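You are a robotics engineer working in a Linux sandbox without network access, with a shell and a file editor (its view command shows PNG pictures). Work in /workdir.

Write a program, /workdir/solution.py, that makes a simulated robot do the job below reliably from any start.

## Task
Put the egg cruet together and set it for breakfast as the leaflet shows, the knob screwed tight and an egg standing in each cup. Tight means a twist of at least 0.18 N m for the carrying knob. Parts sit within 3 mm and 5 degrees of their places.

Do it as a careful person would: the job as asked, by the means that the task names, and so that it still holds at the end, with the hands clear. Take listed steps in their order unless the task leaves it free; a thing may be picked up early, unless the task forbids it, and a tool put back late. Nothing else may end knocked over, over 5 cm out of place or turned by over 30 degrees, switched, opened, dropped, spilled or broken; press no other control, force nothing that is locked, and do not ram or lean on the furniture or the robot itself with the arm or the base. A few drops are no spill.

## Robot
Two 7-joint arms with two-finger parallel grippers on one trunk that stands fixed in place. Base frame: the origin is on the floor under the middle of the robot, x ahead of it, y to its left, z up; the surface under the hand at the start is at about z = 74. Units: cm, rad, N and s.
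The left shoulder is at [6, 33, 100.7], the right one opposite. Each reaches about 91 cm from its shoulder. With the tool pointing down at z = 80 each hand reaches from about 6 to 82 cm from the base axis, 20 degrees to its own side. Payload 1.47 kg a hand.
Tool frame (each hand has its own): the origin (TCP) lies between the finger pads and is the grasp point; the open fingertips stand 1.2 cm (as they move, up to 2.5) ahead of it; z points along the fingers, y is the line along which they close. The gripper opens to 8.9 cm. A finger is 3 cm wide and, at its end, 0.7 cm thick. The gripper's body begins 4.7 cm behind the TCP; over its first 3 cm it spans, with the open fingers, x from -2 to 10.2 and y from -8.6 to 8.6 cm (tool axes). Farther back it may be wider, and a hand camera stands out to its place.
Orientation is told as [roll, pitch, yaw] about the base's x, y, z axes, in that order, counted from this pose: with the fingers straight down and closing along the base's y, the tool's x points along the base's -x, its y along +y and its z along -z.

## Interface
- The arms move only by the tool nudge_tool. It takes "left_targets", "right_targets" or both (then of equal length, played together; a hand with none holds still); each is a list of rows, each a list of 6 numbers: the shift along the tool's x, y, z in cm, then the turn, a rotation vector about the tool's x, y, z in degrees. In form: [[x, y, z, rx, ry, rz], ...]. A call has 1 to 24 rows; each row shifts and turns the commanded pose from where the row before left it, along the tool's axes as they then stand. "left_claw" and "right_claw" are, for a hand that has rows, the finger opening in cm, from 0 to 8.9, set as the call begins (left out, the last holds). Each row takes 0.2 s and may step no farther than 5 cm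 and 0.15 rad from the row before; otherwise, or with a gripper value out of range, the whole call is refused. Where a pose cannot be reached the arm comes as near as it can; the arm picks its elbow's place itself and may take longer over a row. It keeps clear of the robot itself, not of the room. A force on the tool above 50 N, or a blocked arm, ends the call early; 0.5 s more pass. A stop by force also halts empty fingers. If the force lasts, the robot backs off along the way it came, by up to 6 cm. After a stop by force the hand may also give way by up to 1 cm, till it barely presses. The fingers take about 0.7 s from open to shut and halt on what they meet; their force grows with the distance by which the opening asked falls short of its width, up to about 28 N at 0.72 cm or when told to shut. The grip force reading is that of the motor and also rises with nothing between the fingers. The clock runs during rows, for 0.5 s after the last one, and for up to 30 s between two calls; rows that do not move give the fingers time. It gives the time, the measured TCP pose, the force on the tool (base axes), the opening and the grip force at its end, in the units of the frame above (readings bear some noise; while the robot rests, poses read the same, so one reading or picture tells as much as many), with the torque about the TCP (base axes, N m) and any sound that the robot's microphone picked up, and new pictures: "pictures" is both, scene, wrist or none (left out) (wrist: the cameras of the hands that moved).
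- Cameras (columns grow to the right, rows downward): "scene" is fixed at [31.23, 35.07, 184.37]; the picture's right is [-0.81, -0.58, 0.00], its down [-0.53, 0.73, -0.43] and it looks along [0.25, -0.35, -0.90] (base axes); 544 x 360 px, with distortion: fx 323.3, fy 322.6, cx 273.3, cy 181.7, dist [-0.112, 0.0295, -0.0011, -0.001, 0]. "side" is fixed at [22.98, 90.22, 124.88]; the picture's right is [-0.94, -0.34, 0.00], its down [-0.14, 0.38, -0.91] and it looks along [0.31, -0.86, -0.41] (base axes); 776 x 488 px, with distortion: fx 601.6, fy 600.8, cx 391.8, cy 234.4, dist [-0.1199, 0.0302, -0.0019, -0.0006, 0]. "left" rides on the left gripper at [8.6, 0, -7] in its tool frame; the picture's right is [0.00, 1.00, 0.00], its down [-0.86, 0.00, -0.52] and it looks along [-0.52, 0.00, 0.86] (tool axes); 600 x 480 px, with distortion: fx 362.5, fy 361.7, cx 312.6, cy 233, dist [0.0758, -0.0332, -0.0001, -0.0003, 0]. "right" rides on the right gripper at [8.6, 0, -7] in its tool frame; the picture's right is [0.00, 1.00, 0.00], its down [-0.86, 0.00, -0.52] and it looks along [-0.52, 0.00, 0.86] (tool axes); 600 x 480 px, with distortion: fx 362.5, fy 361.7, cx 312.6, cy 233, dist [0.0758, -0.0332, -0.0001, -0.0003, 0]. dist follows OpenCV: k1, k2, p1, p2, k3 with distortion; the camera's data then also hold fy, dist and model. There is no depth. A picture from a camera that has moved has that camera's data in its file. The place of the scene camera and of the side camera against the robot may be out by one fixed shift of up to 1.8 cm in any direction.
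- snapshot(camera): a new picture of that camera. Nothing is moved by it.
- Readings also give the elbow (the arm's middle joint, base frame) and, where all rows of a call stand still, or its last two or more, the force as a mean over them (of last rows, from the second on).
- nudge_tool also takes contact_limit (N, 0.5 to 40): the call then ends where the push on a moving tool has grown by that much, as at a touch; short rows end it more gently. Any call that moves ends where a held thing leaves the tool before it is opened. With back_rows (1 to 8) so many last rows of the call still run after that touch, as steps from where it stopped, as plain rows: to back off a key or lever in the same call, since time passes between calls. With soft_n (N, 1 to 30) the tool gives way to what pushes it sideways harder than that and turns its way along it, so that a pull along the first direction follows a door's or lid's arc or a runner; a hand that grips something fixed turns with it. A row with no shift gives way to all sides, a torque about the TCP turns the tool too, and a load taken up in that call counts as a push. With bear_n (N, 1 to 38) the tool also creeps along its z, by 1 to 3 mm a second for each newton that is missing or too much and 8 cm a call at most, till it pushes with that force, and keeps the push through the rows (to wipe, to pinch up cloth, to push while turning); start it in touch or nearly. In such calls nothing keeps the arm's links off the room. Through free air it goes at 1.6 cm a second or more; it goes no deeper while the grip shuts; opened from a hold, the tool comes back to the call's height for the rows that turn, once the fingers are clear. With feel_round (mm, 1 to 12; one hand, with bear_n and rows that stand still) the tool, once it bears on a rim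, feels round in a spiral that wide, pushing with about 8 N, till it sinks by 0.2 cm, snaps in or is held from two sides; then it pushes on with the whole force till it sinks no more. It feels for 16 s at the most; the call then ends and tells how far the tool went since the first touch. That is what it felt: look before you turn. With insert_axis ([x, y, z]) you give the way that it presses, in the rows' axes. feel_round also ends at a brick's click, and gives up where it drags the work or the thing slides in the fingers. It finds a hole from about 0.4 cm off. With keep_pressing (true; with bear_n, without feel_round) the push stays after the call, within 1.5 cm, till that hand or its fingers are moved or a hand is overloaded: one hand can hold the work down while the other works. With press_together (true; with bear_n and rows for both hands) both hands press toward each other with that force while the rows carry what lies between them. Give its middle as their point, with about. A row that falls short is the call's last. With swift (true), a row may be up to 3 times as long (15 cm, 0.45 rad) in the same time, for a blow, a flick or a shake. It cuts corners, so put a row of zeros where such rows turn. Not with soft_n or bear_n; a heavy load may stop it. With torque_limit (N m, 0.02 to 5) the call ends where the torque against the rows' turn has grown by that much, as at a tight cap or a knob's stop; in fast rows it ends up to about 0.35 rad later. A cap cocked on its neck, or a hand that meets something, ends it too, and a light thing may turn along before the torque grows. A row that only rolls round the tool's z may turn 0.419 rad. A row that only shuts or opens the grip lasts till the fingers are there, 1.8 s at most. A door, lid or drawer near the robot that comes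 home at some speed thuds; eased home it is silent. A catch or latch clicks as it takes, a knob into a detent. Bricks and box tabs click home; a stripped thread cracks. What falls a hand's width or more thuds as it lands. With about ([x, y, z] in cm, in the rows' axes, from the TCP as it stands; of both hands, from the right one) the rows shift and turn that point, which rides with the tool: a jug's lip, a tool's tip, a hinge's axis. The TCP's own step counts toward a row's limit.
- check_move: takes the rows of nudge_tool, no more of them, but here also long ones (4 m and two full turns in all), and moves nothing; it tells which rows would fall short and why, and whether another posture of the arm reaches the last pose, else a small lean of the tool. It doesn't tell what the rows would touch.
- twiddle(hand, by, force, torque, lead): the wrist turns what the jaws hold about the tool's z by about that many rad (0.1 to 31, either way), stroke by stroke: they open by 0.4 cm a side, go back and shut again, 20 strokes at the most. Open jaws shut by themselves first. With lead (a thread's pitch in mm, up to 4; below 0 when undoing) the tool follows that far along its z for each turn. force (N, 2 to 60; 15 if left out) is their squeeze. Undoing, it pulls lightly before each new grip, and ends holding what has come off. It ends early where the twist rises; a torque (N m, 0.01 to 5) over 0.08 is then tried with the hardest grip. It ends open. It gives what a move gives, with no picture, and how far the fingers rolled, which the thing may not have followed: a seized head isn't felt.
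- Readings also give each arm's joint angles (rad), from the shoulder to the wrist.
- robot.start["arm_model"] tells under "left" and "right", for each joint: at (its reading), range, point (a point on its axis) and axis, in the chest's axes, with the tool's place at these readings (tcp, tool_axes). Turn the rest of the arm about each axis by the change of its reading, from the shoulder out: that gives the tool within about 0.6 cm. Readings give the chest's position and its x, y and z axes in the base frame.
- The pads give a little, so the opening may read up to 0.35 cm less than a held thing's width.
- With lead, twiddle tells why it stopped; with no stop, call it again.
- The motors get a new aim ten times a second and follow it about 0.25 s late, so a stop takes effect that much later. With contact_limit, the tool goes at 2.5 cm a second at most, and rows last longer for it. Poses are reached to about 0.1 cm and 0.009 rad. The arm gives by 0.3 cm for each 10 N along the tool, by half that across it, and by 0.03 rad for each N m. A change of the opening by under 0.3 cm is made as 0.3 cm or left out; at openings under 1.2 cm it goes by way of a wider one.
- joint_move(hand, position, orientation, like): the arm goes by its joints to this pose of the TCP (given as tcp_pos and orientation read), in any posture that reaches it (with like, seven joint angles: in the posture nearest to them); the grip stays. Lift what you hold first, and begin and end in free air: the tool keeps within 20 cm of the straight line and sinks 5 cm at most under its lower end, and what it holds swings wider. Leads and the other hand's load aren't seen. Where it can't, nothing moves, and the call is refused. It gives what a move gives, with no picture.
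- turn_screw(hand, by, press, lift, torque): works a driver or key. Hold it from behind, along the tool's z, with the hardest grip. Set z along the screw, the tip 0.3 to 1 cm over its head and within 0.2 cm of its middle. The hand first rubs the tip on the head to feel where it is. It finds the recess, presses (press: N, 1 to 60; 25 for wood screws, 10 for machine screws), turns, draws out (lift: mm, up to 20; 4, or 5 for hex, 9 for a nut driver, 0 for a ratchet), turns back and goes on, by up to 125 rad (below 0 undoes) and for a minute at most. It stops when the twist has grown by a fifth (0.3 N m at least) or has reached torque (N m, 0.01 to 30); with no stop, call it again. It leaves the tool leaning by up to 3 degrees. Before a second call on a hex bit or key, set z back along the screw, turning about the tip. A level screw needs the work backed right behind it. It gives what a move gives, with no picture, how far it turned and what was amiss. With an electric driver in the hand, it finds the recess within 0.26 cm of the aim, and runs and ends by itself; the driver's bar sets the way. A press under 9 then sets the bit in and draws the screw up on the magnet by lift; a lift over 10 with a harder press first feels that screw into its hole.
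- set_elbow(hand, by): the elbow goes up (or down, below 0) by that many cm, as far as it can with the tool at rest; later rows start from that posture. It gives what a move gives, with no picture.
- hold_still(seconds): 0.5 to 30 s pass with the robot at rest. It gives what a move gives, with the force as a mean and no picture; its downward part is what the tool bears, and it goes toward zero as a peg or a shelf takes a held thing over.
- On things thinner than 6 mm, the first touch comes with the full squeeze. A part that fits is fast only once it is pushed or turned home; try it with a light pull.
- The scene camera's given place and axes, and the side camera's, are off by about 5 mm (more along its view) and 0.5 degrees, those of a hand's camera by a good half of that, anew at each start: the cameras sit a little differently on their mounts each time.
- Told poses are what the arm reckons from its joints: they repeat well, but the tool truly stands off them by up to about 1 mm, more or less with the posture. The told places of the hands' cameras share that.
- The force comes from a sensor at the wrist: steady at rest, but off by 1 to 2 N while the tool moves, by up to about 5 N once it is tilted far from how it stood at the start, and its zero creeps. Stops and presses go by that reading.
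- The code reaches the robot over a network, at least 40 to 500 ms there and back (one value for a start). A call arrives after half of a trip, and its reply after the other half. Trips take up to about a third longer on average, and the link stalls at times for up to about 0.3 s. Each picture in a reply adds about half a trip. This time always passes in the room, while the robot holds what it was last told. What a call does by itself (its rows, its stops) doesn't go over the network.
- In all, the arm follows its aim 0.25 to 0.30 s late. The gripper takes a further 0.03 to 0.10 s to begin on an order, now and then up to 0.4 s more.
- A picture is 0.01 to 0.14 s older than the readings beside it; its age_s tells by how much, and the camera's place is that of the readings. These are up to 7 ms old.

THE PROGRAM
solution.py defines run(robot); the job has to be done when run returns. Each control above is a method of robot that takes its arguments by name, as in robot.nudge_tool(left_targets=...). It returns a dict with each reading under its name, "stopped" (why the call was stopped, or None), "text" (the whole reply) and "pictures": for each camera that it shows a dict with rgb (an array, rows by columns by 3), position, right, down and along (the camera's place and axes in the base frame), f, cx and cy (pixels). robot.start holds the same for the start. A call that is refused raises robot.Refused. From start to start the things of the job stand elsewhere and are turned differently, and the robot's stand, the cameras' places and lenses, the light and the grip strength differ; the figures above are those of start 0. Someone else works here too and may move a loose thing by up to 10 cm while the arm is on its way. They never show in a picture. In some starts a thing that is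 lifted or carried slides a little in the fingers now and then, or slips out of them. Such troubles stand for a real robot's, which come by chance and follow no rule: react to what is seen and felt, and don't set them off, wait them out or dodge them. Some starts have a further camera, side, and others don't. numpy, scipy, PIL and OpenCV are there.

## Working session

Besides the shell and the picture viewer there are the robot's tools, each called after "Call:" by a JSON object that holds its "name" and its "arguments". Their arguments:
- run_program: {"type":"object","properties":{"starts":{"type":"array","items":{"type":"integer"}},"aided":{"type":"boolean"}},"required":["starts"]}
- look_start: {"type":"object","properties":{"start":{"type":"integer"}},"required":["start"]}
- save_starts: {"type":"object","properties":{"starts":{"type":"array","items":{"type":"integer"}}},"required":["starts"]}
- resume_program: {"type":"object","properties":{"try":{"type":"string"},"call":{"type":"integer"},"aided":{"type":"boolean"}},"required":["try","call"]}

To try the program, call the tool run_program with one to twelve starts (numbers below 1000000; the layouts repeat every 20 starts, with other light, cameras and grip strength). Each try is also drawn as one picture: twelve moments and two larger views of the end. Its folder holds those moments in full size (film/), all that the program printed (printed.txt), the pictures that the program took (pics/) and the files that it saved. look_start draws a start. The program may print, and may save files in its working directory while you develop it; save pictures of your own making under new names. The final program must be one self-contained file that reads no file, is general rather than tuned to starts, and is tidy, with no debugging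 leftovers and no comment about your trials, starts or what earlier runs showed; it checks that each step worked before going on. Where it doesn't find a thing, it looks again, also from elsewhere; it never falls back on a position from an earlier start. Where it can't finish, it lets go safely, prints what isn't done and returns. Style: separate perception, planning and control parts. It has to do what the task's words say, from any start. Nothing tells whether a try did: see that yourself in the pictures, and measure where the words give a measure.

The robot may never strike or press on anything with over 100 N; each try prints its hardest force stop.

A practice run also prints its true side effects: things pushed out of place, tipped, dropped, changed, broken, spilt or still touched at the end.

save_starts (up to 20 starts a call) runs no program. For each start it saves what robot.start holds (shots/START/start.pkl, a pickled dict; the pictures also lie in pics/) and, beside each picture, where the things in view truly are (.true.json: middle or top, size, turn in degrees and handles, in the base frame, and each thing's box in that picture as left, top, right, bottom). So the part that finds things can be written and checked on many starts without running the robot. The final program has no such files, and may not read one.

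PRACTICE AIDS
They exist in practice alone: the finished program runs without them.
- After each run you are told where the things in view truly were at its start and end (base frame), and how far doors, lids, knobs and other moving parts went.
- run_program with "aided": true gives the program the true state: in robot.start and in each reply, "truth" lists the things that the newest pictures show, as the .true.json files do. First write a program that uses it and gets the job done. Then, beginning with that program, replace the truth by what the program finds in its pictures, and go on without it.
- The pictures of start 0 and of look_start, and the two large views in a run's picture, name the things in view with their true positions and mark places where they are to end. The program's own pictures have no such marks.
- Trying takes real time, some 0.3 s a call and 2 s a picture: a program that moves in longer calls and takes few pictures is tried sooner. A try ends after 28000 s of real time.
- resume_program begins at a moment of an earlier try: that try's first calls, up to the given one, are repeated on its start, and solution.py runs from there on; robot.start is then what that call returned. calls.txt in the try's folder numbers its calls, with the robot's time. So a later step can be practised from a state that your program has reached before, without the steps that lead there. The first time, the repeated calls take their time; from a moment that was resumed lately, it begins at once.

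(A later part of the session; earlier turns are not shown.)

```bash
cd /workdir; cat src/24_hand.py src/26_leaflet.py src/36_held.py src/54_lookout.py src/52_arms.py
```

```text
CAMERA = frame(np.column_stack([Y, unit([-0.8551, 0, -0.5185]), unit([-0.5185, 0, 0.8551])]), (8.6, 0, -7))
FULL_OPENING = 8.9
WRIST_BEHIND, WRIST_ASIDE, ARM_LENGTH = 24.65, 7.6, 64.9


def fingertip(width):
    """How far the fingertips stand ahead of the tool's origin; they swing on links."""
    return np.sqrt(5.5 ** 2 - (np.asarray(width) / 2 - 0.9) ** 2) - 3.0


# Spheres (x, y, z, radius) round the hand. A finger's are counted from the middle of its pad's tip.
FINGER_SPHERES = np.array([(x, 0.35, z, 0.37) for x in span(1.2, 0.6) for z in (-0.36, -0.85)]
                          + [(x, y, -0.1, 0.1) for x in (-1.4, 1.4) for y in (0.1, 0.6)]
                          + [(x, 0.65, z, 0.67) for x in span(0.9, 0.9) for z in (-1.6, -2.5, -3.4, -4.3)]
                          + [(0, y, z, 1.5) for y, z in ((0.8, -5.3), (1.9, -6.1), (3.0, -6.9), (4.0, -7.7))])
PALM_SPHERES = np.array([(0, y, -7.1, 2.6) for y in span(3.1, 1.55)]
                        + [(0, -2, -10, 3.7), (0, 2, -10, 3.7), (0, -0.8, -13.5, 4.4), (0, 0.8, -13.5, 4.4),
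                           (0, 0, -17, 5), (0, 0, -21, 5), (0, -5.4, -16.7, 1.8), (-4.4, 0, -9.4, 2.2),
                           (-4.4, 0, -11.2, 2.2), (9.3, 0, -8.5, 2.6), (7, 0, -10.3, 1.3), (5, 0, -11.6, 1.3)])
HAND_RADII = np.concatenate([FINGER_SPHERES[:, 3], FINGER_SPHERES[:, 3], PALM_SPHERES[:, 3]])
# Spheres (link, x, outward, z, radius) round the arm, from its shoulder, with all joints at zero.
ARM_SPHERES = np.array([(1, 0, 0, 12, 5), (2, 0, 0, 20, 5), (2, 4, 0, 28, 5.5), (3, 5.25, 6.3, 29.3, 4.7),
                        (3, 1, 6.3, 37, 4.7), (3, -2.5, 1, 42, 4.7), (4, -2.5, 0, 49, 4.5), (4, -2.5, 6, 56, 3.8),
                        (4, -2.5, 6, 63.55, 4.2), (5, -2.5, 0, 63.55, 4.5), (5, -10.1, 0, 62, 4.8)])


def hand_centres(widths):
    """The centres of the hand's spheres in the tool's frame, for one opening or many."""
    widths = np.asarray(widths, float)
    tips = np.multiply.outer(widths / 2, Y) + np.multiply.outer(fingertip(widths), Z)
    finger = FINGER_SPHERES[:, :3] + tips[..., None, :]
    palm = np.broadcast_to(PALM_SPHERES[:, :3], widths.shape + (len(PALM_SPHERES), 3))
    return np.concatenate([finger, finger * [1, -1, 1], palm], -2)


def finger_solids(width):
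    """The fingers as they stand in their own camera's sight."""
    tip, pad = fingertip(width), width / 2
    finger = box((-1.7, 1.7), (pad - 0.1, pad + 1.45), (tip - 5, tip + 0.15)) \
        + box((-1.6, 1.6), (pad - 0.4, pad + 5.5), (tip - 9, tip - 3.8))
    return finger + finger.at(turn(Z, 180))


@dataclass(eq=False)
class Place:
    """A pose for a part, which goes down the last depth into a seat or a hole.

    The leaflet's places have names; on names the place that one is in, if that isn't the base itself.
    """
    model: Model
    pose: np.ndarray
    depth: float = 0.0
    name: str = ""
    on: str = ""

    @property
    def rise(self):
        """How high above it a part is free to be carried."""
        return max(self.depth + 2.5, 5.0)

    @property
    def slack(self):
        """How far above it a part may seem to come to rest and yet be in; the knob still has to be screwed down."""
        if not self.depth:
            return 1.0
        return (THREAD_LENGTH + self.depth) / 2 if self.model is KNOB else 0.55

    def keeps(self, short, retried):
        """Whether a part that stops so far short may be let go, since it may just have slid down in the fingers."""
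        if self.model is SPOON:
            return short < 2.2
        return short < (1.3 if retried and self.model is not KNOB else self.slack)

    def at(self, pose):
        return Place(self.model, pose @ self.pose, self.depth, self.name, self.on)


SEAT_DEPTH, POT_DEPTH, SPOON_DEPTH, EGG_HEIGHT = 0.8, 0.8, 0.8, 1.95
THREAD_LENGTH, THREAD_PITCH = 0.6, 0.1
BAR_TOP = COLUMN.height + BAR.height
LEAFLET_STEPS = (
    [Place(COLUMN, shift(), STUD_HEIGHT, "column"),
     Place(BAR, shift(z=COLUMN.height), STUD_HEIGHT - COLUMN.height, "spoon bar"),
     Place(KNOB, shift(z=BAR_TOP), STUD_HEIGHT - BAR_TOP, "knob")]
    + [Place(CUP, shift(x, y, -SEAT_DEPTH), SEAT_DEPTH, f"cup {k + 1}") for k, (x, y) in enumerate(CUP_SEATS)]
    + [Place(EGG, shift(x, y, EGG_HEIGHT - SEAT_DEPTH), CUP.height - EGG_HEIGHT, f"egg {k + 1}", f"cup {k + 1}")
       for k, (x, y) in enumerate(CUP_SEATS)]
    + [Place(POT, shift(0, y, -POT_DEPTH), POT_DEPTH, name) for name, y in POT_SEATS.items()]
    + [Place(SPOON, shift(0, y, -SPOON_DEPTH), BAR_TOP + SPOON_DEPTH, f"spoon {k + 1}", "spoon bar")
       for k, y in enumerate(SPOON_HOLES)])
TRAY_HOLDERS = ([Place(EGG, shift(x, y, TRAY_HEIGHT + 0.2), 0.7) for x, y in RINGS]
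                + [Place(SPOON, shift(x, y, TRAY_HEIGHT), 2.8) for x, y in RACK_HOLES])


FIRM = (1e-3, 1e-3, 1e-3, 1e-4, 1e-4, 1e-4)
GRIPPED = (0.2, 0.05, 0.2, 0.04, 0.1, 0.04)
ASKEW = (0.3, 0.1, 0.3, 0.2, 0.2, 0.2)


def end_on(model, pose, view):
    """Whether it is a spoon that the view looks along, so that its outline tells nothing."""
    return model is SPOON and angle(view.eye - model.centre(pose), pose[:3, 2]) < 20


@dataclass
class Hold:
    """A part in a hand: its pose in the tool's frame, the opening, and how the hand's camera last made it out.

    The camera's fit has errors of its own, but they stay the same, so a change in it tells a slide.
    Where the part was hidden at the first look, its pose as gripped has to stand in for that fit.
    """
    part: Part
    pose: np.ndarray
    width: float
    seen: Fit = None

    def size_up(self, view, tool, blockers):
        """Find where the closing fingers have pushed the part; a spoon is too thin to tell, and stays where it was."""
        model = self.part.model
        spread = FIRM if model is SPOON else SLIDING
        found = fit(model, tool @ self.pose, [view], blockers, spread, reaches=(14, 8, 5, 3, 2))
        dbg('held', self.width, (inverse(tool) @ found.pose - self.pose)[:3, 3], 'q %.2f %.2f %.1f' % (found.outline, found.paint, found.sight), err(model, found.pose))  #DBG
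        self.pose = model.aligned(inverse(tool) @ found.pose, self.pose)
        self.follow(view, tool, blockers)

    def size_up_askew(self, view, tool, blockers):
        """Find how far a part that was taken askew has turned to lie flat on the pads."""
        model = self.part.model
        axis = self.pose[:3, 0 if model is BAR and self.width > 1.8 else 2]
        flat = swing(axis, np.sign(axis[1]) * Y if model is BAR else axis * [1, 0, 1])
        turns = np.outer((0, 0.33, 0.67, 1), rotation_between(np.eye(4), flat))
        poses = self.swung(self.pose, frame(Rotation.from_rotvec(turns).as_matrix()))
        guesses = list(tool @ poses) + self.slides(shift(y=-model.centre(poses[-1])[1]) @ poses[-1], view, tool)
        found = max((fit(model, guess, [view], blockers, ASKEW, tool[:3, :3], reaches=(14, 8, 5, 3, 2))
                     for guess in guesses), key=lambda f: f.outline)
        dbg('askew', self.width, model.deviation(inverse(tool) @ found.pose, self.pose), 'q %.2f %.2f %.1f' % (found.outline, found.paint, found.sight), show(model, found.pose), err(model, found.pose))  #DBG
        self.pose = model.aligned(inverse(tool) @ found.pose, self.pose)
        self.follow(view, tool, blockers)

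    def swung(self, pose, turns):
        """A pose in the tool's frame after each of the turns about the pads."""
        pads = shift(z=fingertip(self.width) - 0.8)
        return pads @ turns @ inverse(pads) @ pose

    def slides(self, pose, view, tool):
        """The likeliest poses in the room that the part may have slid to from a pose in the tool's frame."""
        shifts = lattice(span(1.5, 0.15), (0,), span(1.5, 0.15)) @ tool[:3, :3].T
        poses = tool @ self.swung(pose, turn(Y, span(40, 5)))
        return [match for _, match in best_matches(self.part.model, poses, shifts, [view], 3, 0.3)]

    def follow(self, view, tool, blockers):
        """Take a new view into account; tells whether the part shows in it as well as it did."""
        model = self.part.model

        def sight(guess, spread=GRIPPED):
            found = fit(model, guess, [view], blockers, spread, tool[:3, :3], reaches=(8, 5, 3, 2))
            found.pose = model.aligned(inverse(tool) @ found.pose, self.pose)
            return found

        if self.seen is None:
            first = sight(tool @ self.pose)
            self.seen = first if first.outline > DOUBTFUL and first.sight > 0.2 else Fit(self.pose)
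            return True
        if end_on(model, tool @ self.pose, view):
            return True
        guesses = [tool @ self.seen.pose] + self.slides(self.seen.pose, view, tool)
        fits, still = [sight(guess) for guess in guesses], sight(guesses[0], FIRM)
        found = max(fits, key=lambda f: f.outline - model.deviation(f.pose, self.seen.pose) @ (0.08, 0, 0.004))
        slide = found.pose @ inverse(self.seen.pose)
        ends = place(self.pose, [0 * Z, model.height * Z])  #DBG
        dbg('follow', model.name, (place(slide, ends) - ends).ravel(), np.degrees(rotation_between(self.seen.pose, found.pose)), 'q %.2f %.2f still %.2f was %.2f' % (found.outline, found.sight, still.outline, self.seen.outline), 'SLID' * int(still.outline < 0.75 * found.outline))  #DBG
        if found.outline < 0.5 * self.seen.outline:
            return False
        if still.outline < 0.75 * found.outline and (self.seen.sight or found.outline > SURE and found.sight > 0.2):
            self.pose, self.seen = slide @ self.pose, found
        return True


class Lookout:
    """Takes the hands' cameras to where they are needed and keeps the scene up to date."""

    def __init__(self, arms):
        self.arms, self.scene = arms, arms.scene
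        self.surveyed = False

    def calibrate_camera(self, arm):
        """Correct a camera's mount by views of the base, which the left one thereby also finds exactly."""
        scene, middle = self.scene, self.scene.base[:3, 3]
        way = middle - arm.body.shoulder
        bearing = np.degrees(np.arctan2(way[1], way[0]))
        poses = list(tool_pose(middle, bearing, 22) @ shift(z=-20) @ turn(Z, (-135, -45, 45, 135)))
        poses += [tool_pose(middle, bearing + side, 40) @ shift(z=-19) for side in (-55, 55)]
        views = self.arms.tour(arm, [(pose, None) for pose in poses])
        mount, base, used = calibrate(views, scene.base)
        dbg('calib', arm.hand, used, mount[:3, 3], np.degrees(Rotation.from_matrix(mount[:3, :3]).as_rotvec()), base[:3, 3], np.degrees(Rotation.from_matrix(base[:3, :3]).as_rotvec()))  #DBG
        if used < 3:
            raise Trouble("the base can't be seen well enough")
        if arm is self.arms.left:
            scene.set_base(base)
        correction = (scene.base - base)[:3, 3]
        arm.mount, arm.offset = mount, arm.offset + correction
        for view in views:
            view.pose = shift(*correction) @ view.told @ mount
        return [views[1], views[-1]]

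    def survey(self, arm):
        """Pictures from above of the arm's half of the table; while a part is missing, from ever new angles."""
        scene = self.scene
        spots = [(*scene.base[:2, 3] + (dx, arm.body.side * dy), scene.level)
                 for dx, dy in ((10, 12), (10, 35), (-2, 43), (-2, 20), (-14, 14), (-14, 38))]
        eyes = frame((tool_pose((0, 0, 0), 0, (31, 31, 31, 31, 22, 22)) @ CAMERA)[:, :3, :3], spots)
        if self.surveyed and any(map(scene.missing, STOCK)):
            eyes = eyes @ turn(Z, RANDOM.uniform(-60, 60, len(eyes))) @ turn(X, RANDOM.uniform(-10, 25, len(eyes))) \
                @ turn(Y, RANDOM.uniform(-25, 25, len(eyes))) @ shift(z=4)
        return self.arms.tour(arm, [(pose, None) for pose in eyes @ shift(z=-35) @ inverse(CAMERA)])

    def circle(self, arm):
        """Pictures of the cruet from round the arm's side of it."""
        middle = self.scene.base[:3, 3] + 4 * Z
        poses = [tool_pose(middle, -arm.body.side * bearing, tilt) @ shift(z=-19) @ turn(Z, spin)
                 for bearing, tilt, spin in ((10, 20, 180), (65, 25, 180), (65, 25, 90 * arm.body.side), (35, 15, 0))]
        return self.arms.tour(arm, [(pose, None) for pose in poses])

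    def look_round(self):
        """Find the base, the furniture and the parts."""
        scene, views = self.scene, []
        if not scene.base_seen and not scene.find_base(self.survey(self.arms.left)):
            raise Trouble("the base isn't to be seen")
        for arm in self.arms:
            arm.mount = np.eye(4)
            views += self.calibrate_camera(arm) + self.survey(arm)
        scene.find_table(views)
        scene.find_fixtures(views)
        self.surveyed = True
        self.find_parts(views)

    def find_parts(self, views):
        """Find the missing parts in the views, and go close to what is doubtful."""
        scene, examined, sightings = self.scene, [], []
        for part in scene.find_parts(views):
            alike = [other for other in examined if other.model is part.model]
            if scene.missing(part.model) and scene.plausible(part.model, part.pose) and len(alike) < 5 \
                    and all(np.linalg.norm(part.centre - other.centre) > 2 for other in alike):
                examined.append(part)
                if self.inspect(part):
                    sightings.append(part)
                    scene.adopt(sightings, SURE)
        scene.adopt(sightings, LIKELY)

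    def look_again(self, fixed):
        """Go over the whole table anew for all parts but the fixed ones."""
        dbg('LOOK AGAIN')  #DBG
        scene, views = self.scene, []
        for arm in self.arms.in_turn():
            views += self.survey(arm) + self.circle(arm)[:2]
        scene.track_base(scene.nearest_views(views, scene.base[:3, 3], 4))
        doubtful = [part for part in scene.parts if part not in fixed and not scene.confirm(part, views)]
        gone = [part for part in doubtful if not self.inspect(part)]
        dbg('gone', [(part.model.name, show(part.model, part.pose)) for part in gone])  #DBG
        scene.parts = [part for part in scene.parts if part not in gone]
        self.find_parts(views)

    def tell_pots_apart(self):
        """The salt pot and the pepper pot, which is the darker one when both are seen from close by."""
        pots = [part for part in self.scene.parts if part.model is POT]
        for pot in pots:
            if len(pot.tones) < 8:
                self.inspect(pot)
        dbg('pots', [np.median(pot.tones) for pot in pots])  #DBG
        if len(pots) < 2 or not all(pot.tones for pot in pots):
            raise Trouble("the two pots aren't both to be seen")
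        return dict(zip(("pepper pot", "salt pot"), sorted(pots, key=lambda pot: np.median(pot.tones))))

    def inspect(self, part, sides=2):
        """Look at a part from close by and from several sides; gives the views if it is still about where it was."""
        options = {arm: viewpoints(self.scene, arm.body, arm.joints, part, sides) for arm in self.arms}
        for arm in sorted(self.arms, key=lambda arm: options[arm][1] - 2.5 * (arm is self.arms.busy)):
            views = self.arms.tour(arm, options[arm][0])
            if len(views) > 1:
                dump('inspect', views, self.scene, part)  #DBG
                return views if self.scene.locate(part, views) else []
        return []


class Arms:
    """Both arms, of which one is at work while the other keeps out of its way."""

    def __init__(self, left, right, scene):
        self.left, self.right, self.scene = left, right, scene
        left.body.other, right.body.other = right.body, left.body
        self.busy = right

    def __iter__(self):
        return iter((self.left, self.right))

    def in_turn(self):
        """Both arms, the one at work first."""
        return sorted(self, key=lambda arm: arm is not self.busy)

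    def travel(self, arm, target, joints=None, room=-np.inf):
        """Go through free air to a pose, in a posture like the given one, if the arm has that much room there."""
        scene, other = self.scene, self.right if arm is self.left else self.left
        if self.busy is other:
            self.park(other)
        self.busy = arm
        (joints,), (reached,) = arm.body.solve(target[None], joints, scene.wall if joints is None else None)
        if not reached:
            raise Trouble("a pose is out of reach")
        solids = scene.flats() + scene.obstacles(arm.hold and arm.hold.part) + arm_solids(other.body, other.joints)
        route = Route(arm.body, arm.joints, joints, arm.load, solids)
        postures = route.find(scene.level, scene.wall) if route.end_gaps[:, 1].min() > room else None
        if postures is None:
            dbg('no route', arm.hand, arm.joints, joints, target[:3, 3])  #DBG
            raise Trouble("there is no clear way")
        for posture in postures[:-1]:
            arm.swing(posture)
        arm.swing(joints, target)

    def try_travel(self, arm, target, joints):
        """Travel to a pose if there is a way and room to spare there; tells whether the arm went."""
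        try:
            self.travel(arm, target, joints, room=1.0)
        except (Bump, Slip):
            raise
        except Trouble:
            dbg('tour', sys.exc_info()[1])  #DBG
            return False
        return True

    def park(self, arm):
        self.travel(arm, rest_pose(arm.body, self.scene))
        self.busy = None

    def draw_up(self, arm):
        """Lift an empty hand out from among the things, whose places may have changed."""
        rise = self.scene.level + 18 - arm.pose[2, 3]
        inward = unit((arm.body.shoulder - arm.pose[:3, 3]) * [1, 1, 0])
        options = frame(origin=rise * Z + np.outer((0, 1.5, 3, 5), inward)) @ arm.pose
        if rise > 0:
            arm.glide((options[arm.body.solve(options, arm.joints)[1].argmax()], 1.0), contact_limit=12)

    def tour(self, arm, stops):
        """Pictures from those of the stops, each a pose with its posture or None, that the arm can get to."""
        views = []
        for pose, joints in stops:
            if self.try_travel(arm, pose, joints):
                if arm.width < FULL_OPENING - 0.3:
                    arm.set_opening(FULL_OPENING)
                views.append(arm.look())
        return views
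```

```bash
cd /workdir; W=190 dev/lg 027_start103 780 1250 | cut -c1-190 | head -120
```

```text
781 lowered [0.01 0.12 -0.08] [0.5 0.7 0.2] 2.88
788 locate pot [63.35 -6.52 77.7] t0 h147 q 0.59 1.00 1.6 ERR [-5.65 17.18 -0.] tt 0
788 drift base [0. -0. -0.] q 0.82 0.51
788 deviation pepper pot [0.12 0.05 0.05] [-0.1 -0.08 0.]
795 locate spoon [73.94 -28.96 80.66] t1 h156 q 0.72 1.00 1.6 ERR [0.04 0.04 -0.04] tt 0
795 plan spoon 1 ['R:0.2+1.2+0.9(t1>0)']
800 ready [0. 0.03 0.] q 0.63 0.96 0.8 opening 3.10
802 closed spoon 0.44 [-0.23 -1.02 0.19] [-0.01 -0.03 -0.01]
803 held 0.44 [-0. -0. -0.] q 0.42 0.97 0.1 ERR [0.04 0.05 -0.02] tt 0
804 SLIP 0.44 0.04 [73.92 -29.45 91.56]
804 TROUBLE the spoon slipped out of the fingers
805 LOOK AGAIN
808 >> nudge_tool None | heard: thud
876 tipped [75.43 -26.72 81.25] t13 h-147 0.03 [73.6 -27.5 80.94] t38 h173 0.12
876 near [75.27 -22.92 78.09] t121 h44 0.23
876 locate spoon [73.6 -27.5 80.94] t38 h173 q 0.28 0.20 1.8 ERR [-0.3 1.5 0.24] tt 0
876 gone [('spoon', '[74. -29.01 80.63] t1 h162')]
882 locate spoon [73.81 -24.24 80.64] t3 h120 q 0.70 0.91 1.6 ERR [-0.09 0.26 -0.06] tt 0
882 plan spoon 1 ['R:0.2+0.5+0.9(t6>7)']
887 ready [0.01 0.04 0.] q 0.60 0.94 0.8 opening 3.10
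889 closed spoon 0.44 [0.72 1.03 -0.51] [-0.02 0.02 -0.03]
890 held 0.44 [0. -0. -0.] q 0.58 0.76 0.3 ERR [-0.09 0.31 -0.04] tt 0
895 follow spoon [-0.25 0.08 0.11 0.4 -0.02 0.04] [-0.5 -3.21 0.03] q 0.69 0.53 still 0.61 was 0.58 
895 aim ERR [-10.52 14.88 9.25] tt 0
895 drift spoon bar [-0.05 0.07 -0.] q 0.89 0.54
898 lowered [0.03 0.07 1.51] [0.1 0.4 -0.5] 0.48
899 pushed [0.05 0.14 0.91] [-0.4 1.4 3.7]
900 lowered [0.07 0.14 0.91] [1.5 1.7 0.1] 0.48
901 pushed [0.1 0.14 0.91] [-0.6 0.9 6.7]
902 >> nudge_tool None | the right : [0.23, 0.49, -0.03]
902 felt [0.35 0.61 0.89] [-1.5 -1.7 6.]
914 locate spoon [63.52 -0.51 80.71] t1 h148 q 0.72 0.89 1.4 ERR [-10.38 14.99 0.01] tt 0
914 drift spoon bar [-0.03 0.04 -0.] q 0.80 1.72
914 deviation spoon 1 [0.17 1.25 2.26] [0.14 0.08 -0.03]
921 locate spoon [73.92 -19.96 80.65] t1 h-155 q 0.73 1.00 1.6 ERR [0.02 0.04 -0.05] tt 0
921 plan spoon 2 ['R:0.2+1.1+3.0(t15>15)']
926 ready [0.02 0.09 0.] q 0.61 0.99 0.8 opening 3.10
928 closed spoon 0.48 [-0.58 1.31 -0.79] [-0.01 0.05 -0.04]
929 held 0.48 [0. 0. 0.] q 0.64 0.75 0.5 ERR [-0.08 0.12 -0.05] tt 0
932 SLIP 0.48 0.20 [63.31 6.02 99.63]
932 TROUBLE the spoon slipped out of the fingers
932 LOOK AGAIN
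935 >> nudge_tool None | heard: thud
999 tipped [63.98 4.68 82.06] t12 h-147 0.09 [62.13 5.95 80.99] t155 h162 0.18
999 near [61.73 0.23 80.97] t27 h-42 0.27
999 locate spoon [62.13 5.95 80.99] t155 h162 q 0.41 0.21 0.9 ERR [-11.77 21.45 0.29] tt 0
1006 locate spoon [67.47 -12.59 76.08] t77 h-125 q 0.71 0.98 2.0 ERR [-6.43 2.91 -4.62] tt 0
1006 gone [('spoon', '[64.25 6.44 81.46] t12 h-145')]
1013 locate spoon [73.94 -15.45 80.55] t0 h-112 q 0.71 1.00 1.6 ERR [0.04 0.05 -0.15] tt 0
1013 plan spoon 2 ['R:0.2+2.0+3.0(t15>15)']
1018 ready [-0.02 -0.16 -0.] q 0.56 0.88 0.8 opening 3.10
1020 closed spoon 0.48 [-0.01 0.4 -0.41] [-0.01 0. -0.04]
1021 held 0.48 [-0. 0. 0.] q 0.56 0.71 0.5 ERR [-0. -0.15 -0.12] tt 0
1026 follow spoon [-0.35 -0.06 0.12 0.23 0.09 -0.02] [0.67 -2.94 -0.35] q 0.63 0.67 still 0.55 was 0.60 
1026 aim ERR [-10.6 21.21 9.26] tt 0
1026 drift spoon bar [-0.03 0.01 -0.] q 0.82 0.23
1029 lowered [0.01 -0.04 -0.16] [0.3 -0.5 0.2] 0.44
1041 locate spoon [63.3 5.88 80.75] t1 h164 q 0.72 0.90 1.5 ERR [-10.6 21.38 0.05] tt 0
1041 drift spoon bar [-0.04 0.05 -0.] q 0.76 1.65
1041 deviation spoon 2 [0.06 1.35 3.32] [-0.03 0.05 0.]
1048 locate spoon [67.38 -13.03 75.78] t75 h-126 q 0.78 0.95 2.0 ERR [-6.52 2.47 -4.92] tt 0
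1048 plan spoon 3 ['R:1.0(t9>0)@t999 fetch']
1050 ready [0.17 0.13 -0.] q 0.74 1.00 1.0 opening 3.10
1052 touched [0.03 0.08 -0.15] [0.1 -0.2 0.4]
1054 closed spoon 0.68 [0.13 0.14 -0.12] [0.01 -0.01 -0.01]
1056 askew 0.68 [0.15 1.56 1.56] q 0.93 0.84 0.3 [67.44 -13.05 80.84] t77 h-126 ERR [-6.46 2.45 0.14] tt 0
1056 free_hand there is no way to put the spoon down
1067 tipped [46.39 -10.21 74.48] t83 h-135 0.45 [47.6 -11.16 74.86] t87 h-158 0.08
1067 near [46.21 -10.49 74.51] t91 h-130 0.79
1067 locate spoon [46.21 -10.49 74.51] t91 h-130 q 0.79 1.00 2.0 ERR [-27.69 5.01 -6.19] tt 0
1067 plan spoon 3 ['R:2.5+1.6+0.2(t9>2)@t88', 'R:2.5+1.3+1.4(t43>45)@t0', 'R:0.7+0.2+0.6(t7>7)']
1069 ready [0.09 0.12 -0.] q 0.82 0.98 0.9 opening 1.40
1071 touched [-0.01 -0.03 -0.16] [0.2 0. 0.3]
1073 closed spoon 0.60 [0.17 -0.26 -0.77] [0.01 -0.01 -0.01]
1074 held 0.60 [-0. 0. 0.] q 0.49 0.78 0.3 ERR [-27.54 5.1 -6.22] tt 0
1075 >> 7 : the held thing left the tool | heard: thud
1075 SLIP 0.60 0.00 [47.01 -10.23 80.49]
1075 TROUBLE the spoon slipped out of the fingers
1076 LOOK AGAIN
1142 locate spoon [47.26 -10.67 74.12] t90 h-124 q 0.71 1.00 2.0 ERR [-26.64 4.83 -6.58] tt 0
1142 gone []
1152 locate spoon [70.6 -7.57 74.45] t90 h-139 q 0.80 1.00 1.7 ERR [-3.3 7.93 -6.25] tt 0
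1152 plan spoon 3 ['R:6.4(t45>0)@t999 fetch']
1158 ready [0.05 0.11 -0.] q 0.85 1.00 0.6 opening 2.12
1160 touched [-0.01 -0.03 -0.09] [0.5 -0.2 -0.1]
1162 closed spoon 0.72 [1.09 -0.16 -0.04] [0.05 -0.01 -0.01]
1164 askew 0.72 [0. 0. 0.] q 0.00 0.00 0.0 [70.57 -7.51 79.38] t90 h-138 ERR [-3.33 7.99 -1.32] tt 0
1164 free_hand there is no way to put the spoon down
1177 locate spoon [44.05 -0.65 74.51] t91 h-130 q 0.83 0.97 2.0 ERR [-29.85 14.85 -6.19] tt 0
1177 plan spoon 3 ['R:2.5+1.5+0.2(t9>2)@t88', 'R:2.5+1.3+1.4(t43>45)@t0', 'R:0.7+0.2+0.6(t7>7)']
1179 ready [0.08 0.21 -0.] q 0.85 1.00 1.0 opening 1.40
1181 touched [0.03 0.03 -0.1] [0.2 -0.2 -0.2]
1183 closed spoon 0.00 [0.5 0.68 -4.14] [0.11 -0. -0.22]
1183 width 0.00
1185 TROUBLE the fingers didn't close on the spoon as they should
1186 LOOK AGAIN
1247 gone []
```

```bash
cd /workdir; W=190 dev/lg 027_start103 1247 1920 | cut -c1-170 | grep -v "drift\|tipped\|near \|gone"| head -130; ls runs/027_start103 | grep -v "^d0[0-9][0-9]_\|^d[1-9][0-9][0-9]_" | tr '\n' ' '
```

```text
1251 locate spoon [44.32 -0.71 74.03] t88 h-129 q 0.75 0.96 2.0 ERR [-29.58 14.79 -6.67] tt 0
1251 plan spoon 3 []
1251 TROUBLE there is no way to bring the spoon to its place
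1252 LOOK AGAIN
1316 locate spoon [47.28 -10.71 74.48] t91 h-125 q 0.82 0.96 2.0 ERR [-26.62 4.79 -6.22] tt 0
1316 plan spoon 3 ['R:2.5+1.5+2.8(t16>75)@t0', 'R:0.2+1.7+0.3(t0>0)']
1319 ready [0.09 -0.14 -0.] q 0.75 1.00 1.0 opening 3.10
1321 touched [0.08 0.05 -0.26] [0.6 0.2 -0.2]
1323 closed spoon 0.68 [0.08 -0.06 -0.02] [0.04 -0.02 0.01]
1324 held 0.68 [0. -0. 0.] q 0.48 0.86 0.5 ERR [-26.61 4.69 -6.23] tt 0
1330 follow spoon [-0.02 -0.02 0.01 -0.01 0.02 0.04] [-1.28 -0.14 0.51] q 0.89 0.53 still 0.84 was 0.85 
1330 aim ERR [0.09 0.15 5.29] tt 0
1332 lowered [0.06 -0.01 3.15] [0.8 -0.2 -0.2] 0.68
1333 pushed [0.12 -0.02 3.11] [-0.4 -0.9 6.4]
1334 >> 2 : the held thing left the tool | the right : [-0.23, -0.09, -0.75]
1334 SLIP 0.68 0.00 [71.43 -28.99 83.01]
1334 TROUBLE the spoon slipped out of the fingers
1335 LOOK AGAIN
1406 locate spoon [73.66 -30.58 80.13] t2 h-48 q 0.15 0.08 1.7 ERR [-0.24 -1.58 -0.57] tt 0
1413 locate spoon [85.16 -28.96 74.24] t91 h52 q 0.78 0.99 2.0 ERR [11.26 0.04 -6.46] tt 0
1413 plan spoon 3 ['R:4.4(t33>0)@t999 fetch']
1417 ready [0.1 0.12 -0.] q 0.75 1.00 1.0 opening 3.46
1419 touched [0. -0.02 -0.11] [0.3 0.2 -0.4]
1421 closed spoon 0.68 [-0.06 0.07 0.04] [-0. 0.01 0.01]
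1423 askew 0.68 [2.75 20.74 20.79] q 0.84 0.50 0.7 [83.89 -30.94 78.18] t111 h45 ERR [9.99 -1.94 -2.52] tt 0
1423 free_hand there is no way to put the spoon down
1435 locate spoon [48.55 -10.07 73.99] t88 h46 q 0.73 1.00 2.0 ERR [-25.35 5.43 -6.71] tt 0
1435 plan spoon 3 []
1435 TROUBLE there is no way to bring the spoon to its place
1436 LOOK AGAIN
1500 locate spoon [44.4 -0.79 74.44] t90 h-130 q 0.70 0.97 2.0 ERR [-29.5 14.71 -6.26] tt 0
1500 plan spoon 3 ['R:1.4(t0>0)@t999 fetch']
1503 ready [0.07 0.27 -0.] q 0.83 1.00 1.0 opening 3.15
1505 touched [0.01 -0.01 -0.34] [0.4 0.1 -0.2]
1507 closed spoon 0.68 [0. 0. 0.] [-0.01 -0.01 0.01]
1509 askew 0.68 [0.2 0.92 0.92] q 0.93 0.65 0.2 [44.42 -0.76 79.39] t91 h-129 ERR [-29.48 14.74 -1.31] tt 0
1509 free_hand there is no way to put the spoon down
1519 locate spoon [46.03 1.47 74.53] t91 h-129 q 0.79 1.00 2.0 ERR [-27.87 16.97 -6.17] tt 0
1519 plan spoon 3 ['R:1.0(t1>0)@t999 fetch']
1521 ready [0.12 0.22 -0.] q 0.83 1.00 1.0 opening 3.18
1523 touched [0.01 0.01 -0.34] [0.3 0.2 -0.3]
1525 closed spoon 0.68 [-0.08 0.06 0.2] [0. 0. 0.01]
1527 askew 0.68 [0.19 1.55 1.55] q 0.93 0.54 0.2 [46. 1.46 79.48] t90 h-128 ERR [-27.9 16.96 -1.22] tt 0
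1527 free_hand there is no way to put the spoon down
1537 locate spoon [45.72 1.28 74.52] t91 h-128 q 0.79 1.00 2.0 ERR [-28.18 16.78 -6.18] tt 0
1537 plan spoon 3 ['R:1.1(t1>0)@t999 fetch']
1540 ready [0.12 0.18 -0.] q 0.83 1.00 1.0 opening 3.17
1542 touched [0.01 0.01 -0.41] [0.6 0.4 -0.2]
1544 closed spoon 0.68 [-0.27 -0.17 -0.1] [0.01 0.01 0.01]
1546 askew 0.68 [0.19 2.39 2.39] q 0.95 0.61 0.2 [45.68 1.33 79.59] t89 h-129 ERR [-28.22 16.83 -1.11] tt 0
1546 free_hand there is no way to put the spoon down
1556 locate spoon [46.13 1.33 74.54] t91 h-130 q 0.79 1.00 2.0 ERR [-27.77 16.83 -6.16] tt 0
1556 plan spoon 3 ['R:1.0(t1>0)@t999 fetch']
1558 ready [0.16 0.19 -0.] q 0.83 1.00 1.0 opening 3.19
1560 touched [0.02 0.02 -0.4] [0.7 0.7 -0.2]
1562 closed spoon 0.68 [-0.22 0.04 -0.4] [0. 0. 0.01]
1564 askew 0.68 [0.29 3.75 3.75] q 0.95 0.94 0.2 [46.19 1.21 79.63] t88 h-128 ERR [-27.71 16.71 -1.07] tt 0
1564 free_hand there is no way to put the spoon down
1574 locate spoon [45.62 1.06 74.53] t91 h-129 q 0.79 1.00 2.0 ERR [-28.28 16.56 -6.17] tt 0
1574 plan spoon 3 ['R:1.0(t0>0)@t999 fetch']
1576 ready [0.11 0.18 -0.] q 0.84 1.00 1.0 opening 3.19
1578 touched [0.01 0.01 -0.41] [0.6 0.3 0.]
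1580 closed spoon 0.68 [0. -0. 0.1] [0. -0. 0.01]
1582 askew 0.68 [0.19 1.94 1.94] q 0.94 0.50 0.2 [45.67 1.12 79.51] t90 h-127 ERR [-28.23 16.62 -1.19] tt 0
1582 free_hand there is no way to put the spoon down
1592 locate spoon [46.09 1.3 74.53] t91 h-127 q 0.78 1.00 2.0 ERR [-27.81 16.8 -6.17] tt 0
1592 plan spoon 3 ['R:1.0(t1>0)@t999 fetch']
1595 ready [0.11 0.16 -0.] q 0.83 1.00 1.0 opening 3.11
1597 touched [0.06 -0.1 -0.35] [0.5 0.4 0.2]
1599 closed spoon 0.68 [0.06 0.08 -0.1] [0. 0. 0.]
1601 askew 0.68 [0.19 1.28 1.28] q 0.93 0.96 0.2 [46.05 1.39 79.57] t90 h-127 ERR [-27.85 16.89 -1.13] tt 0
1601 free_hand there is no way to put the spoon down
1611 locate spoon [45.57 0.95 74.53] t91 h-127 q 0.79 1.00 2.0 ERR [-28.33 16.45 -6.17] tt 0
1611 plan spoon 3 ['R:1.0(t0>0)@t999 fetch']
1613 ready [0.11 0.22 -0.] q 0.84 1.00 1.0 opening 3.12
1615 touched [-0.01 -0.02 -0.41] [0.7 0.8 -0.4]
1617 closed spoon 0.68 [-0.26 -0.18 0.2] [-0.01 -0.01 0.01]
1619 askew 0.68 [0.17 1.02 1.02] q 0.93 0.39 0.2 [45.53 1.06 79.49] t90 h-127 ERR [-28.37 16.56 -1.21] tt 0
1619 free_hand there is no way to put the spoon down
1624 TROUBLE the spoon doesn't stay in its place
1625 LOOK AGAIN
1690 locate spoon [45.79 1.15 74.5] t91 h-127 q 0.81 0.96 2.0 ERR [-28.11 16.65 -6.2] tt 0
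1690 plan spoon 3 ['R:2.5+1.6+0.2(t10>2)@t88', 'R:2.5+1.3+1.4(t43>45)@t0', 'R:0.7+0.2+0.6(t7>7)']
1694 ready [0.16 0.14 -0.] q 0.83 0.97 0.9 opening 1.40
1696 touched [0.05 -0.03 -0.15] [0.5 0.6 -0.1]
1698 closed spoon 0.60 [0.03 -0.25 -0.67] [0.05 0.01 -0.01]
1699 held 0.60 [-0. 0. 0.] q 0.52 0.87 0.3 ERR [-27.96 16.81 -6.18] tt 0
1701 >> joint_move stopped : the held thing left the tool | 
1701 SLIP 0.60 0.00 [48.73 16.62 81.85]
1701 TROUBLE the spoon slipped out of the fingers
1702 LOOK AGAIN
1767 locate spoon [48.62 14.19 74.44] t89 h-140 q 0.70 0.96 2.0 ERR [-25.28 29.69 -6.26] tt 0
1771 locate spoon [48.73 14.34 74.47] t89 h-140 q 0.78 0.92 2.0 ERR [-25.17 29.84 -6.23] tt 0
1771 plan spoon 3 ['R:2.5+2.2+4.4(t29>60)@t0', 'R:0.7+0.0+0.6(t7>7)']
1774 ready [-0.02 0.04 -0.] q 0.83 1.00 1.0 opening 3.10
1776 touched [0. -0.01 -0.07] [0.9 0.4 -0.4]
1778 closed spoon 0.68 [-0.1 0.03 -0.4] [0.01 0.01 -0.]
1779 held 0.68 [-0. -0. -0.] q 0.79 0.95 0.3 ERR [-25.13 29.82 -6.22] tt 0
1785 follow spoon [-0.03 0.01 0.09 0.05 -0.01 -0.04] [-0.08 -0.74 0.12] q 0.91 0.29 still 0.89 was 0.94 
1785 aim ERR [0.03 0.12 5.19] tt 0
1787 lowered [0.03 -0.02 0.06] [1.1 0.8 -0.2] 0.68
1797 locate spoon [73.92 -19.76 80.66] t1 h47 q 0.76 1.00 1.6 ERR [0.02 0.24 -0.04] tt 0
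1797 plan spoon 3 ['R:0.7+0.1+0.6(t7>7)']
1800 ready [-0.03 -0.02 -0.] q 0.59 0.95 0.8 opening 3.10
1802 closed spoon 0.44 [-0.09 0.74 -1.41] [0.05 0.09 -0.03]
1803 held 0.44 [-0. 0. -0.] q 0.51 0.68 0.4 ERR [0.03 0.19 -0.04] tt 0
1807 follow spoon [0.06 -0.05 0.04 0.02 -0.01 0.03] [0.23 0.19 -0.12] q 0.75 0.60 still 0.70 was 0.66 
1807 aim ERR [-10.52 12.28 9.26] tt 0
1810 lowered [0.01 -0.01 -0.16] [1.4 0.2 -0.1] 0.44
1820 locate spoon [63.52 -3.32 80.68] t3 h-25 q 0.63 0.95 1.6 ERR [-10.38 12.18 -0.02] tt 0
1820 deviation spoon 3 [0.22 3.13 3.18] [0.15 -0.14 -0.07]
1825 locate spoon [48.81 -10.31 74.54] t91 h50 q 0.62 0.93 2.0 ERR [-25.09 5.19 -6.16] tt 0
1825 plan spoon 4 ['L:2.5+1.8+0.3(t11>2)@t88', 'R:2.5+1.3+1.4(t43>45)@t0', 'R:0.7+0.1+3.2(t15>15)']
1829 ready [-0.2 -0.09 -0.] q 0.61 1.00 0.9 opening 1.40
1831 touched [0.02 -0.01 -0.26] [-1.2 -0.8 1.1]
1833 closed spoon 0.00 [0.14 -0.42 -3.03] [0. -0.05 -0.21]
1833 width 0.00
1835 TROUBLE the fingers didn't close on the spoon as they should
1836 LOOK AGAIN
1902 locate spoon [48.14 -9.75 74.11] t90 h51 q 0.73 0.90 2.0 ERR [-25.76 5.75 -6.59] tt 0
1906 locate spoon [48.09 -9.8 74.1] t90 h51 q 0.72 0.93 2.0 ERR [-25.81 5.7 -6.6] tt 0
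1906 plan spoon 4 []
1906 TROUBLE there is no way to bring the spoon to its place
1909 end maxrss MB 430
calls.txt d1006_inspect.pkl d1013_inspect.pkl d1018_ready.pkl d1021_held.pkl d1026_aim.pkl d1041_inspect.pkl d1048_inspect.pkl d1050_ready.pkl d1056_held.pkl d1067_inspect.pkl d1069_ready.pkl d1074_held.pkl d1142_inspect.pkl d1152_inspect.pkl d1158_ready.pkl d1164_held.pkl d1177_inspect.pkl d1179_ready.pkl d1251_inspect.pkl d1316_inspect.pkl d1319_ready.pkl d1324_held.pkl d1330_aim.pkl d1406_inspect.pkl d1413_inspect.pkl d1417_ready.pkl d1423_held.pkl d1435_inspect.pkl d1500_inspect.pkl d1503_ready.pkl d1509_held.pkl d1519_inspect.pkl d1521_ready.pkl d1527_held.pkl d1537_inspect.pkl d1540_ready.pkl d1546_held.pkl d1556_inspect.pkl d1558_ready.pkl d1564_held.pkl d1574_inspect.pkl d1576_ready.pkl d1582_held.pkl d1592_inspect.pkl d1595_ready.pkl d1601_held.pkl d1611_inspect.pkl d1613_ready.pkl d1619_held.pkl d1690_inspect.pkl d1694_ready.pkl d1699_held.pkl d1767_inspect.pkl d1771_inspect.pkl d1774_ready.pkl d1779_held.pkl d1785_aim.pkl d1797_inspect.pkl d1800_ready.pkl d1803_held.pkl d1807_aim.pkl d1820_inspect.pkl d1825_inspect.pkl d1829_ready.pkl d1902_inspect.pkl d1906_inspect.pkl film film.png log.txt pics printed.txt solution.py 
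```

```bash
cd /workdir; cat src/50_control.py; cat dev/lib.py; cat dev/vd.py; cat dev/t16.py
```

```text
# ======================================================================================
# Control
# ======================================================================================


class Trouble(Exception):
    """A step went wrong; looking again and starting it afresh may help."""


class Refusal(Trouble):
    """The robot didn't take a call, and nothing has moved."""


class Bump(Trouble):
    """An arm was stopped on a way that was thought to be free."""


class Slip(Trouble):
    """A part has left the fingers at the pose that it now has."""

    def __init__(self, part):
        super().__init__(f"the {part.model.name} slipped out of the fingers")
        self.part = part


class Arm:
    """One arm with its hand and camera. Poses are in the frame that its camera's data are told in."""

    def __init__(self, robot, hand):
        self.robot, self.hand = robot, hand
        self.body = Kinematics(robot.start, hand)
        self.mount, self.offset, self.bias = np.eye(4), np.zeros(3), np.zeros(3)
        self.hold = None
        self.take(robot.start)

    def take(self, reply):
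        readings = {key.removeprefix(self.hand + "_"): value for key, value in reply.items()}
        axes = Rotation.from_euler("xyz", readings["orientation"]).as_matrix()
        self.pose = frame(axes, readings["tcp_pos"] + self.bias + self.offset) @ FINGERS_DOWN
        self.joints = np.array(readings["joint angles"])
        self.width = readings["gripper_width"]
        self.force, self.torque = np.array(readings["force"]), np.array(readings["ft_torque"])
        self.stopped = reply.get("stopped")
        return reply

    def call(self, control, **arguments):
        try:
            reply = self.take(getattr(self.robot, control)(**arguments))
        except self.robot.Refused as refusal:
            raise Refusal(f"{control} was refused: {refusal}") from refusal
        if self.hold and (self.width < self.hold.width / 2 or "left the tool" in (self.stopped or "")):
            dbg('SLIP', self.hold.width, self.width, self.pose[:3, 3])  #DBG
            hold, self.hold = self.hold, None
            hold.part.pose = self.pose @ hold.pose
            raise Slip(hold.part)
        return reply

    def nudge(self, rows, claw=None, **options):
        if claw is not None:
            options[self.hand + "_claw"] = float(np.clip(claw, 0, FULL_OPENING))
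        return self.call("nudge_tool", **{self.hand + "_targets": np.asarray(rows, float).tolist()}, **options)

    def rows(self, start, target, pace):
        way, rotation = (target - start)[:3, 3], start[:3, :3].T @ rotation_between(start, target)
        count = int(max(1, np.ceil(np.linalg.norm(way) / pace), np.ceil(np.linalg.norm(rotation) / 0.1)))
        axes = start[:3, :3] @ Rotation.from_rotvec(np.outer(np.arange(count) / count, rotation)).as_matrix()
        return np.hstack([way @ axes, np.tile(np.degrees(rotation), (count, 1))]) / count

    def glide(self, *legs, **options):
        """Move the tool straight along (target, cm per row) legs; tells whether it got there unstopped."""
        starts = [self.pose] + [target for target, _ in legs]
        rows = np.concatenate([self.rows(start, *leg) for start, leg in zip(starts, legs)])
        for first in range(0, len(rows), 24):
            self.nudge(rows[first:first + 24], **options)
            if self.stopped:
                return False
        return True

    def swing(self, joints, target=None):
        """Go by the joints to a posture, or else by nudges along the same way; the target is the exact end pose."""
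        target = self.body.tool(joints[None])[0] if target is None else target
        orientation = Rotation.from_matrix((target @ FINGERS_DOWN)[:3, :3]).as_euler("xyz")
        try:
            self.call("joint_move", hand=self.hand, position=(target[:3, 3] - self.bias - self.offset).tolist(),
                      orientation=orientation.tolist(), like=joints.tolist())
        except Refusal:
            poses = list(self.body.tool(between(self.joints, joints, 0.08))[:-1]) + [target]
            self.glide(*[(pose, 3.0) for pose in poses])
            dbg('nudged instead', (self.pose - target)[:3, 3], self.joints - joints)  #DBG
        if self.stopped:
            raise Bump(f"the {self.hand} arm was stopped: {self.stopped}")
        if np.linalg.norm((self.pose - target)[:3, 3]) > 2:
            raise Trouble(f"the {self.hand} arm didn't get where it should")

    def set_opening(self, width):
        self.nudge(np.zeros((1, 6)), width)

    def view_of(self, picture):
        view = View(picture, self.mount, self.offset)
        tool = view.told @ inverse(CAMERA)
        self.bias += (tool - self.pose)[:3, 3]
        self.pose = tool
        view.hand = finger_solids(self.width).at(tool)
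        return view

    def look(self, opening=None):
        return self.view_of(self.nudge(np.zeros((1, 6)), opening, pictures="wrist")["pictures"][self.hand])

    @property
    def load(self):
        hold = self.hold
        return Load(self.width, place(hold.pose, hold.part.model.hull[::19])) if hold else Load(self.width)


import glob as _g, os as _o
for _f in sorted(_g.glob('/workdir/src/*.py')): exec(compile(open(_f).read(),_f,'exec'))
exec(open("/workdir/dev/hook.py").read())
from mont import mont, start, truth, load, log
np.set_printoptions(suppress=True,linewidth=200,precision=3)
def crop(v,c,r,out=300,pts=(),cols=((255,0,0),(0,255,0),(0,255,255))):
    uv,d=v.project(np.array(c,float)); R=r*v.focal[0]/d; k=R*2/out
    M=np.array([[k,0,uv[0]-R],[0,k,uv[1]-R]])
    im=np.clip(cv2.warpAffine(v.image,M,(out,out),flags=cv2.INTER_CUBIC|cv2.WARP_INVERSE_MAP),0,255).astype(np.uint8)
    for P,col in zip(pts,cols):
        for q in (v.project(P)[0]-(uv-R))/k:
            if 0<=q[0]<out-2 and 0<=q[1]<out-2: im[int(q[1]+.5):int(q[1]+.5)+2,int(q[0]+.5):int(q[0]+.5)+2]=col
    return im
def outline(shapes,pose,v):
    out=[]
    for s in shapes:
        P,T,ok=s.edges(place(inverse(pose),v.eye)[None]); out.append(place(pose,P[0][ok[0]]))
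    return np.concatenate(out)
import pickle, glob
def survey(s):
    f=glob.glob(f'/workdir/runs/00[78]_start{s}/survey.pkl')[0]
    d=pickle.load(open(f,'rb')); views=[]
    for o in d['views']:
        v=View(o['pic']); v.pose=o['pose']; v.told=o['told']; v.hand=Solids(*o['hand']); views.append(v)
    sc=Scene.__new__(Scene); sc.filled={}; sc.snags=[]; sc.set_base(d['base']); sc.trays=[]; sc.holders=[]; sc.furniture=NOTHING; sc.parts=[]
    _TRUTH[:]=truth(s%20)
    return views,sc
def plane(v,o,u,w,ur,vr,res,step=1,gain=1):
    us=np.arange(ur[0],ur[1],res); vs=np.arange(vr[1],vr[0],-res)
    W,U=np.meshgrid(vs,us,indexing='ij'); P=np.asarray(o)+U[...,None]*np.asarray(u)+W[...,None]*np.asarray(w)
    im=np.clip(gain*cv2.remap(v.image,v.project(P)[0].astype(np.float32),None,cv2.INTER_CUBIC),0,255).astype(np.uint8)
    for a in np.arange(np.ceil(ur[0]/step)*step,ur[1],step):
        c=int(round((a-ur[0])/res))
        if c<im.shape[1]: im[::6,c]=(0,255,255); cv2.putText(im,'%g'%a,(c+1,im.shape[0]-3),0,0.4,(255,0,0),1)
    for a in np.arange(np.ceil(vr[0]/step)*step,vr[1],step):
        r=int(round((vr[1]-a)/res))
        if r<im.shape[0]: im[r,::6]=(0,255,255); cv2.putText(im,'%g'%a,(1,r-1),0,0.4,(255,0,0),1)
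    return im
MODELS={m.name:m for m in STOCK}
def loaddump(f):
    d=pickle.load(open(f,'rb')); views=[]
    for o in d['views']:
        v=View(o['pic']); v.pose=o['pose']; v.told=o['told']; v.hand=Solids(*o['hand']); views.append(v)
    sc=Scene.__new__(Scene); sc.filled={}; sc.snags=[]; sc.set_base(d['base']); sc.table=d['table']; sc.trays=d['trays']; sc.furniture=Solids(*d['furn'])
    sc.holders=[h.at(sc.trays[-1]) for h in TRAY_HOLDERS]; sc.parts=[Part(MODELS[n],p) for n,p in d['parts']]
    part=d['part'] and Part(MODELS[d['part'][0]],d['part'][1])
    _TRUTH[:]=d['truth']
    return views,sc,part,d
def seen(model,pose,v,blockers=NOTHING):
    P=outline(model.shapes,pose,v); return P[v.sees(P,blockers)]
exec(open('/workdir/dev/lib.py').read())
import sys
run=glob.glob(f'/workdir/runs/{sys.argv[1]}*')[0]; size=int(sys.argv[2]); ims=[];lab=[]
for n in sys.argv[3:]:
    for f in sorted(glob.glob(f'{run}/d{n}*.pkl')):
        views,sc,part,d=loaddump(f)
        pose=d['pose']
        if pose is None: sc.parts.append(part); sc.locate(part,views); pose=part.pose
        for v in views:
            pts=[seen(part.model,pose,v)]+([seen(BASE,d['basefit'],v,part.model.solids.at(pose))] if d['basefit'] is not None else [])
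            im=crop(v,part.model.centre(pose),max(3.6,part.model.height*0.6,(part.model is BAR)*5),size,pts)
            ims.append(np.clip(im*(200/np.percentile(im,97)),0,255).astype(np.uint8)); lab.append(f.split('/')[-1][1:-4])
mont(ims,max(1,1320//size),'/workdir/tmp/a.png',lab)
exec(open('/workdir/dev/lib.py').read())
import sys,time
VERBOSE=False
def scene_of(s):
    d=pickle.load(open(f'/workdir/tmp/scene{s}.pkl','rb')); sc=Scene.__new__(Scene); sc.filled={}; sc.snags=[]; sc.set_base(d['base']); sc.trays=d['trays']; sc.furniture=Solids(*d['furn'])
    sc.holders=[h.at(sc.trays[1]) for h in TRAY_HOLDERS]; M={m.name:m for m in STOCK}; sc.parts=[Part(M[n],p) for n,p in d['parts']]; return sc
if __name__=='__main__':
  for s in map(int,sys.argv[1:]):
    sc=scene_of(s); st=start(s%20); bodies=[Kinematics(st,h) for h in ('left','right')]; bodies[0].other,bodies[1].other=bodies[::-1]; placed=set(); t0=time.time(); out=[]; n=0
    for goal in sc.places:
        c=[p for p in sc.parts if p.model is goal.model and p not in placed]
        if not c: out.append(goal.name+' MISSING'); continue
        res=[]
        for p in c:
            seat=sc.seat_of(p.model,p.pose)
            plan=Planner(sc,bodies,p).plan(Place(p.model,p.pose,seat.depth if seat else 0),goal)
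            if plan: res.append((sum(t.cost for t in plan),p,plan))
            if plan and res[-1][0]<8: break
        if not res: out.append(goal.name+' NOPLAN '+show(c[0].model,c[0].pose)); p=c[0]
        else:
            cost,p,plan=min(res,key=lambda r:r[0]); n+=len(plan)
            if max(max(t.pick.cost,t.put.cost if t.put else 9) for t in plan)>3.9 or len(plan)>2: out.append(goal.name+' '+' '.join(map(desc,plan)))
        p.pose=goal.pose; placed.add(p)
    print('==',s,sc.base[:2,3].round(0),'n',n,'%.0fs'%(time.time()-t0),' | '.join(out),flush=True)
```

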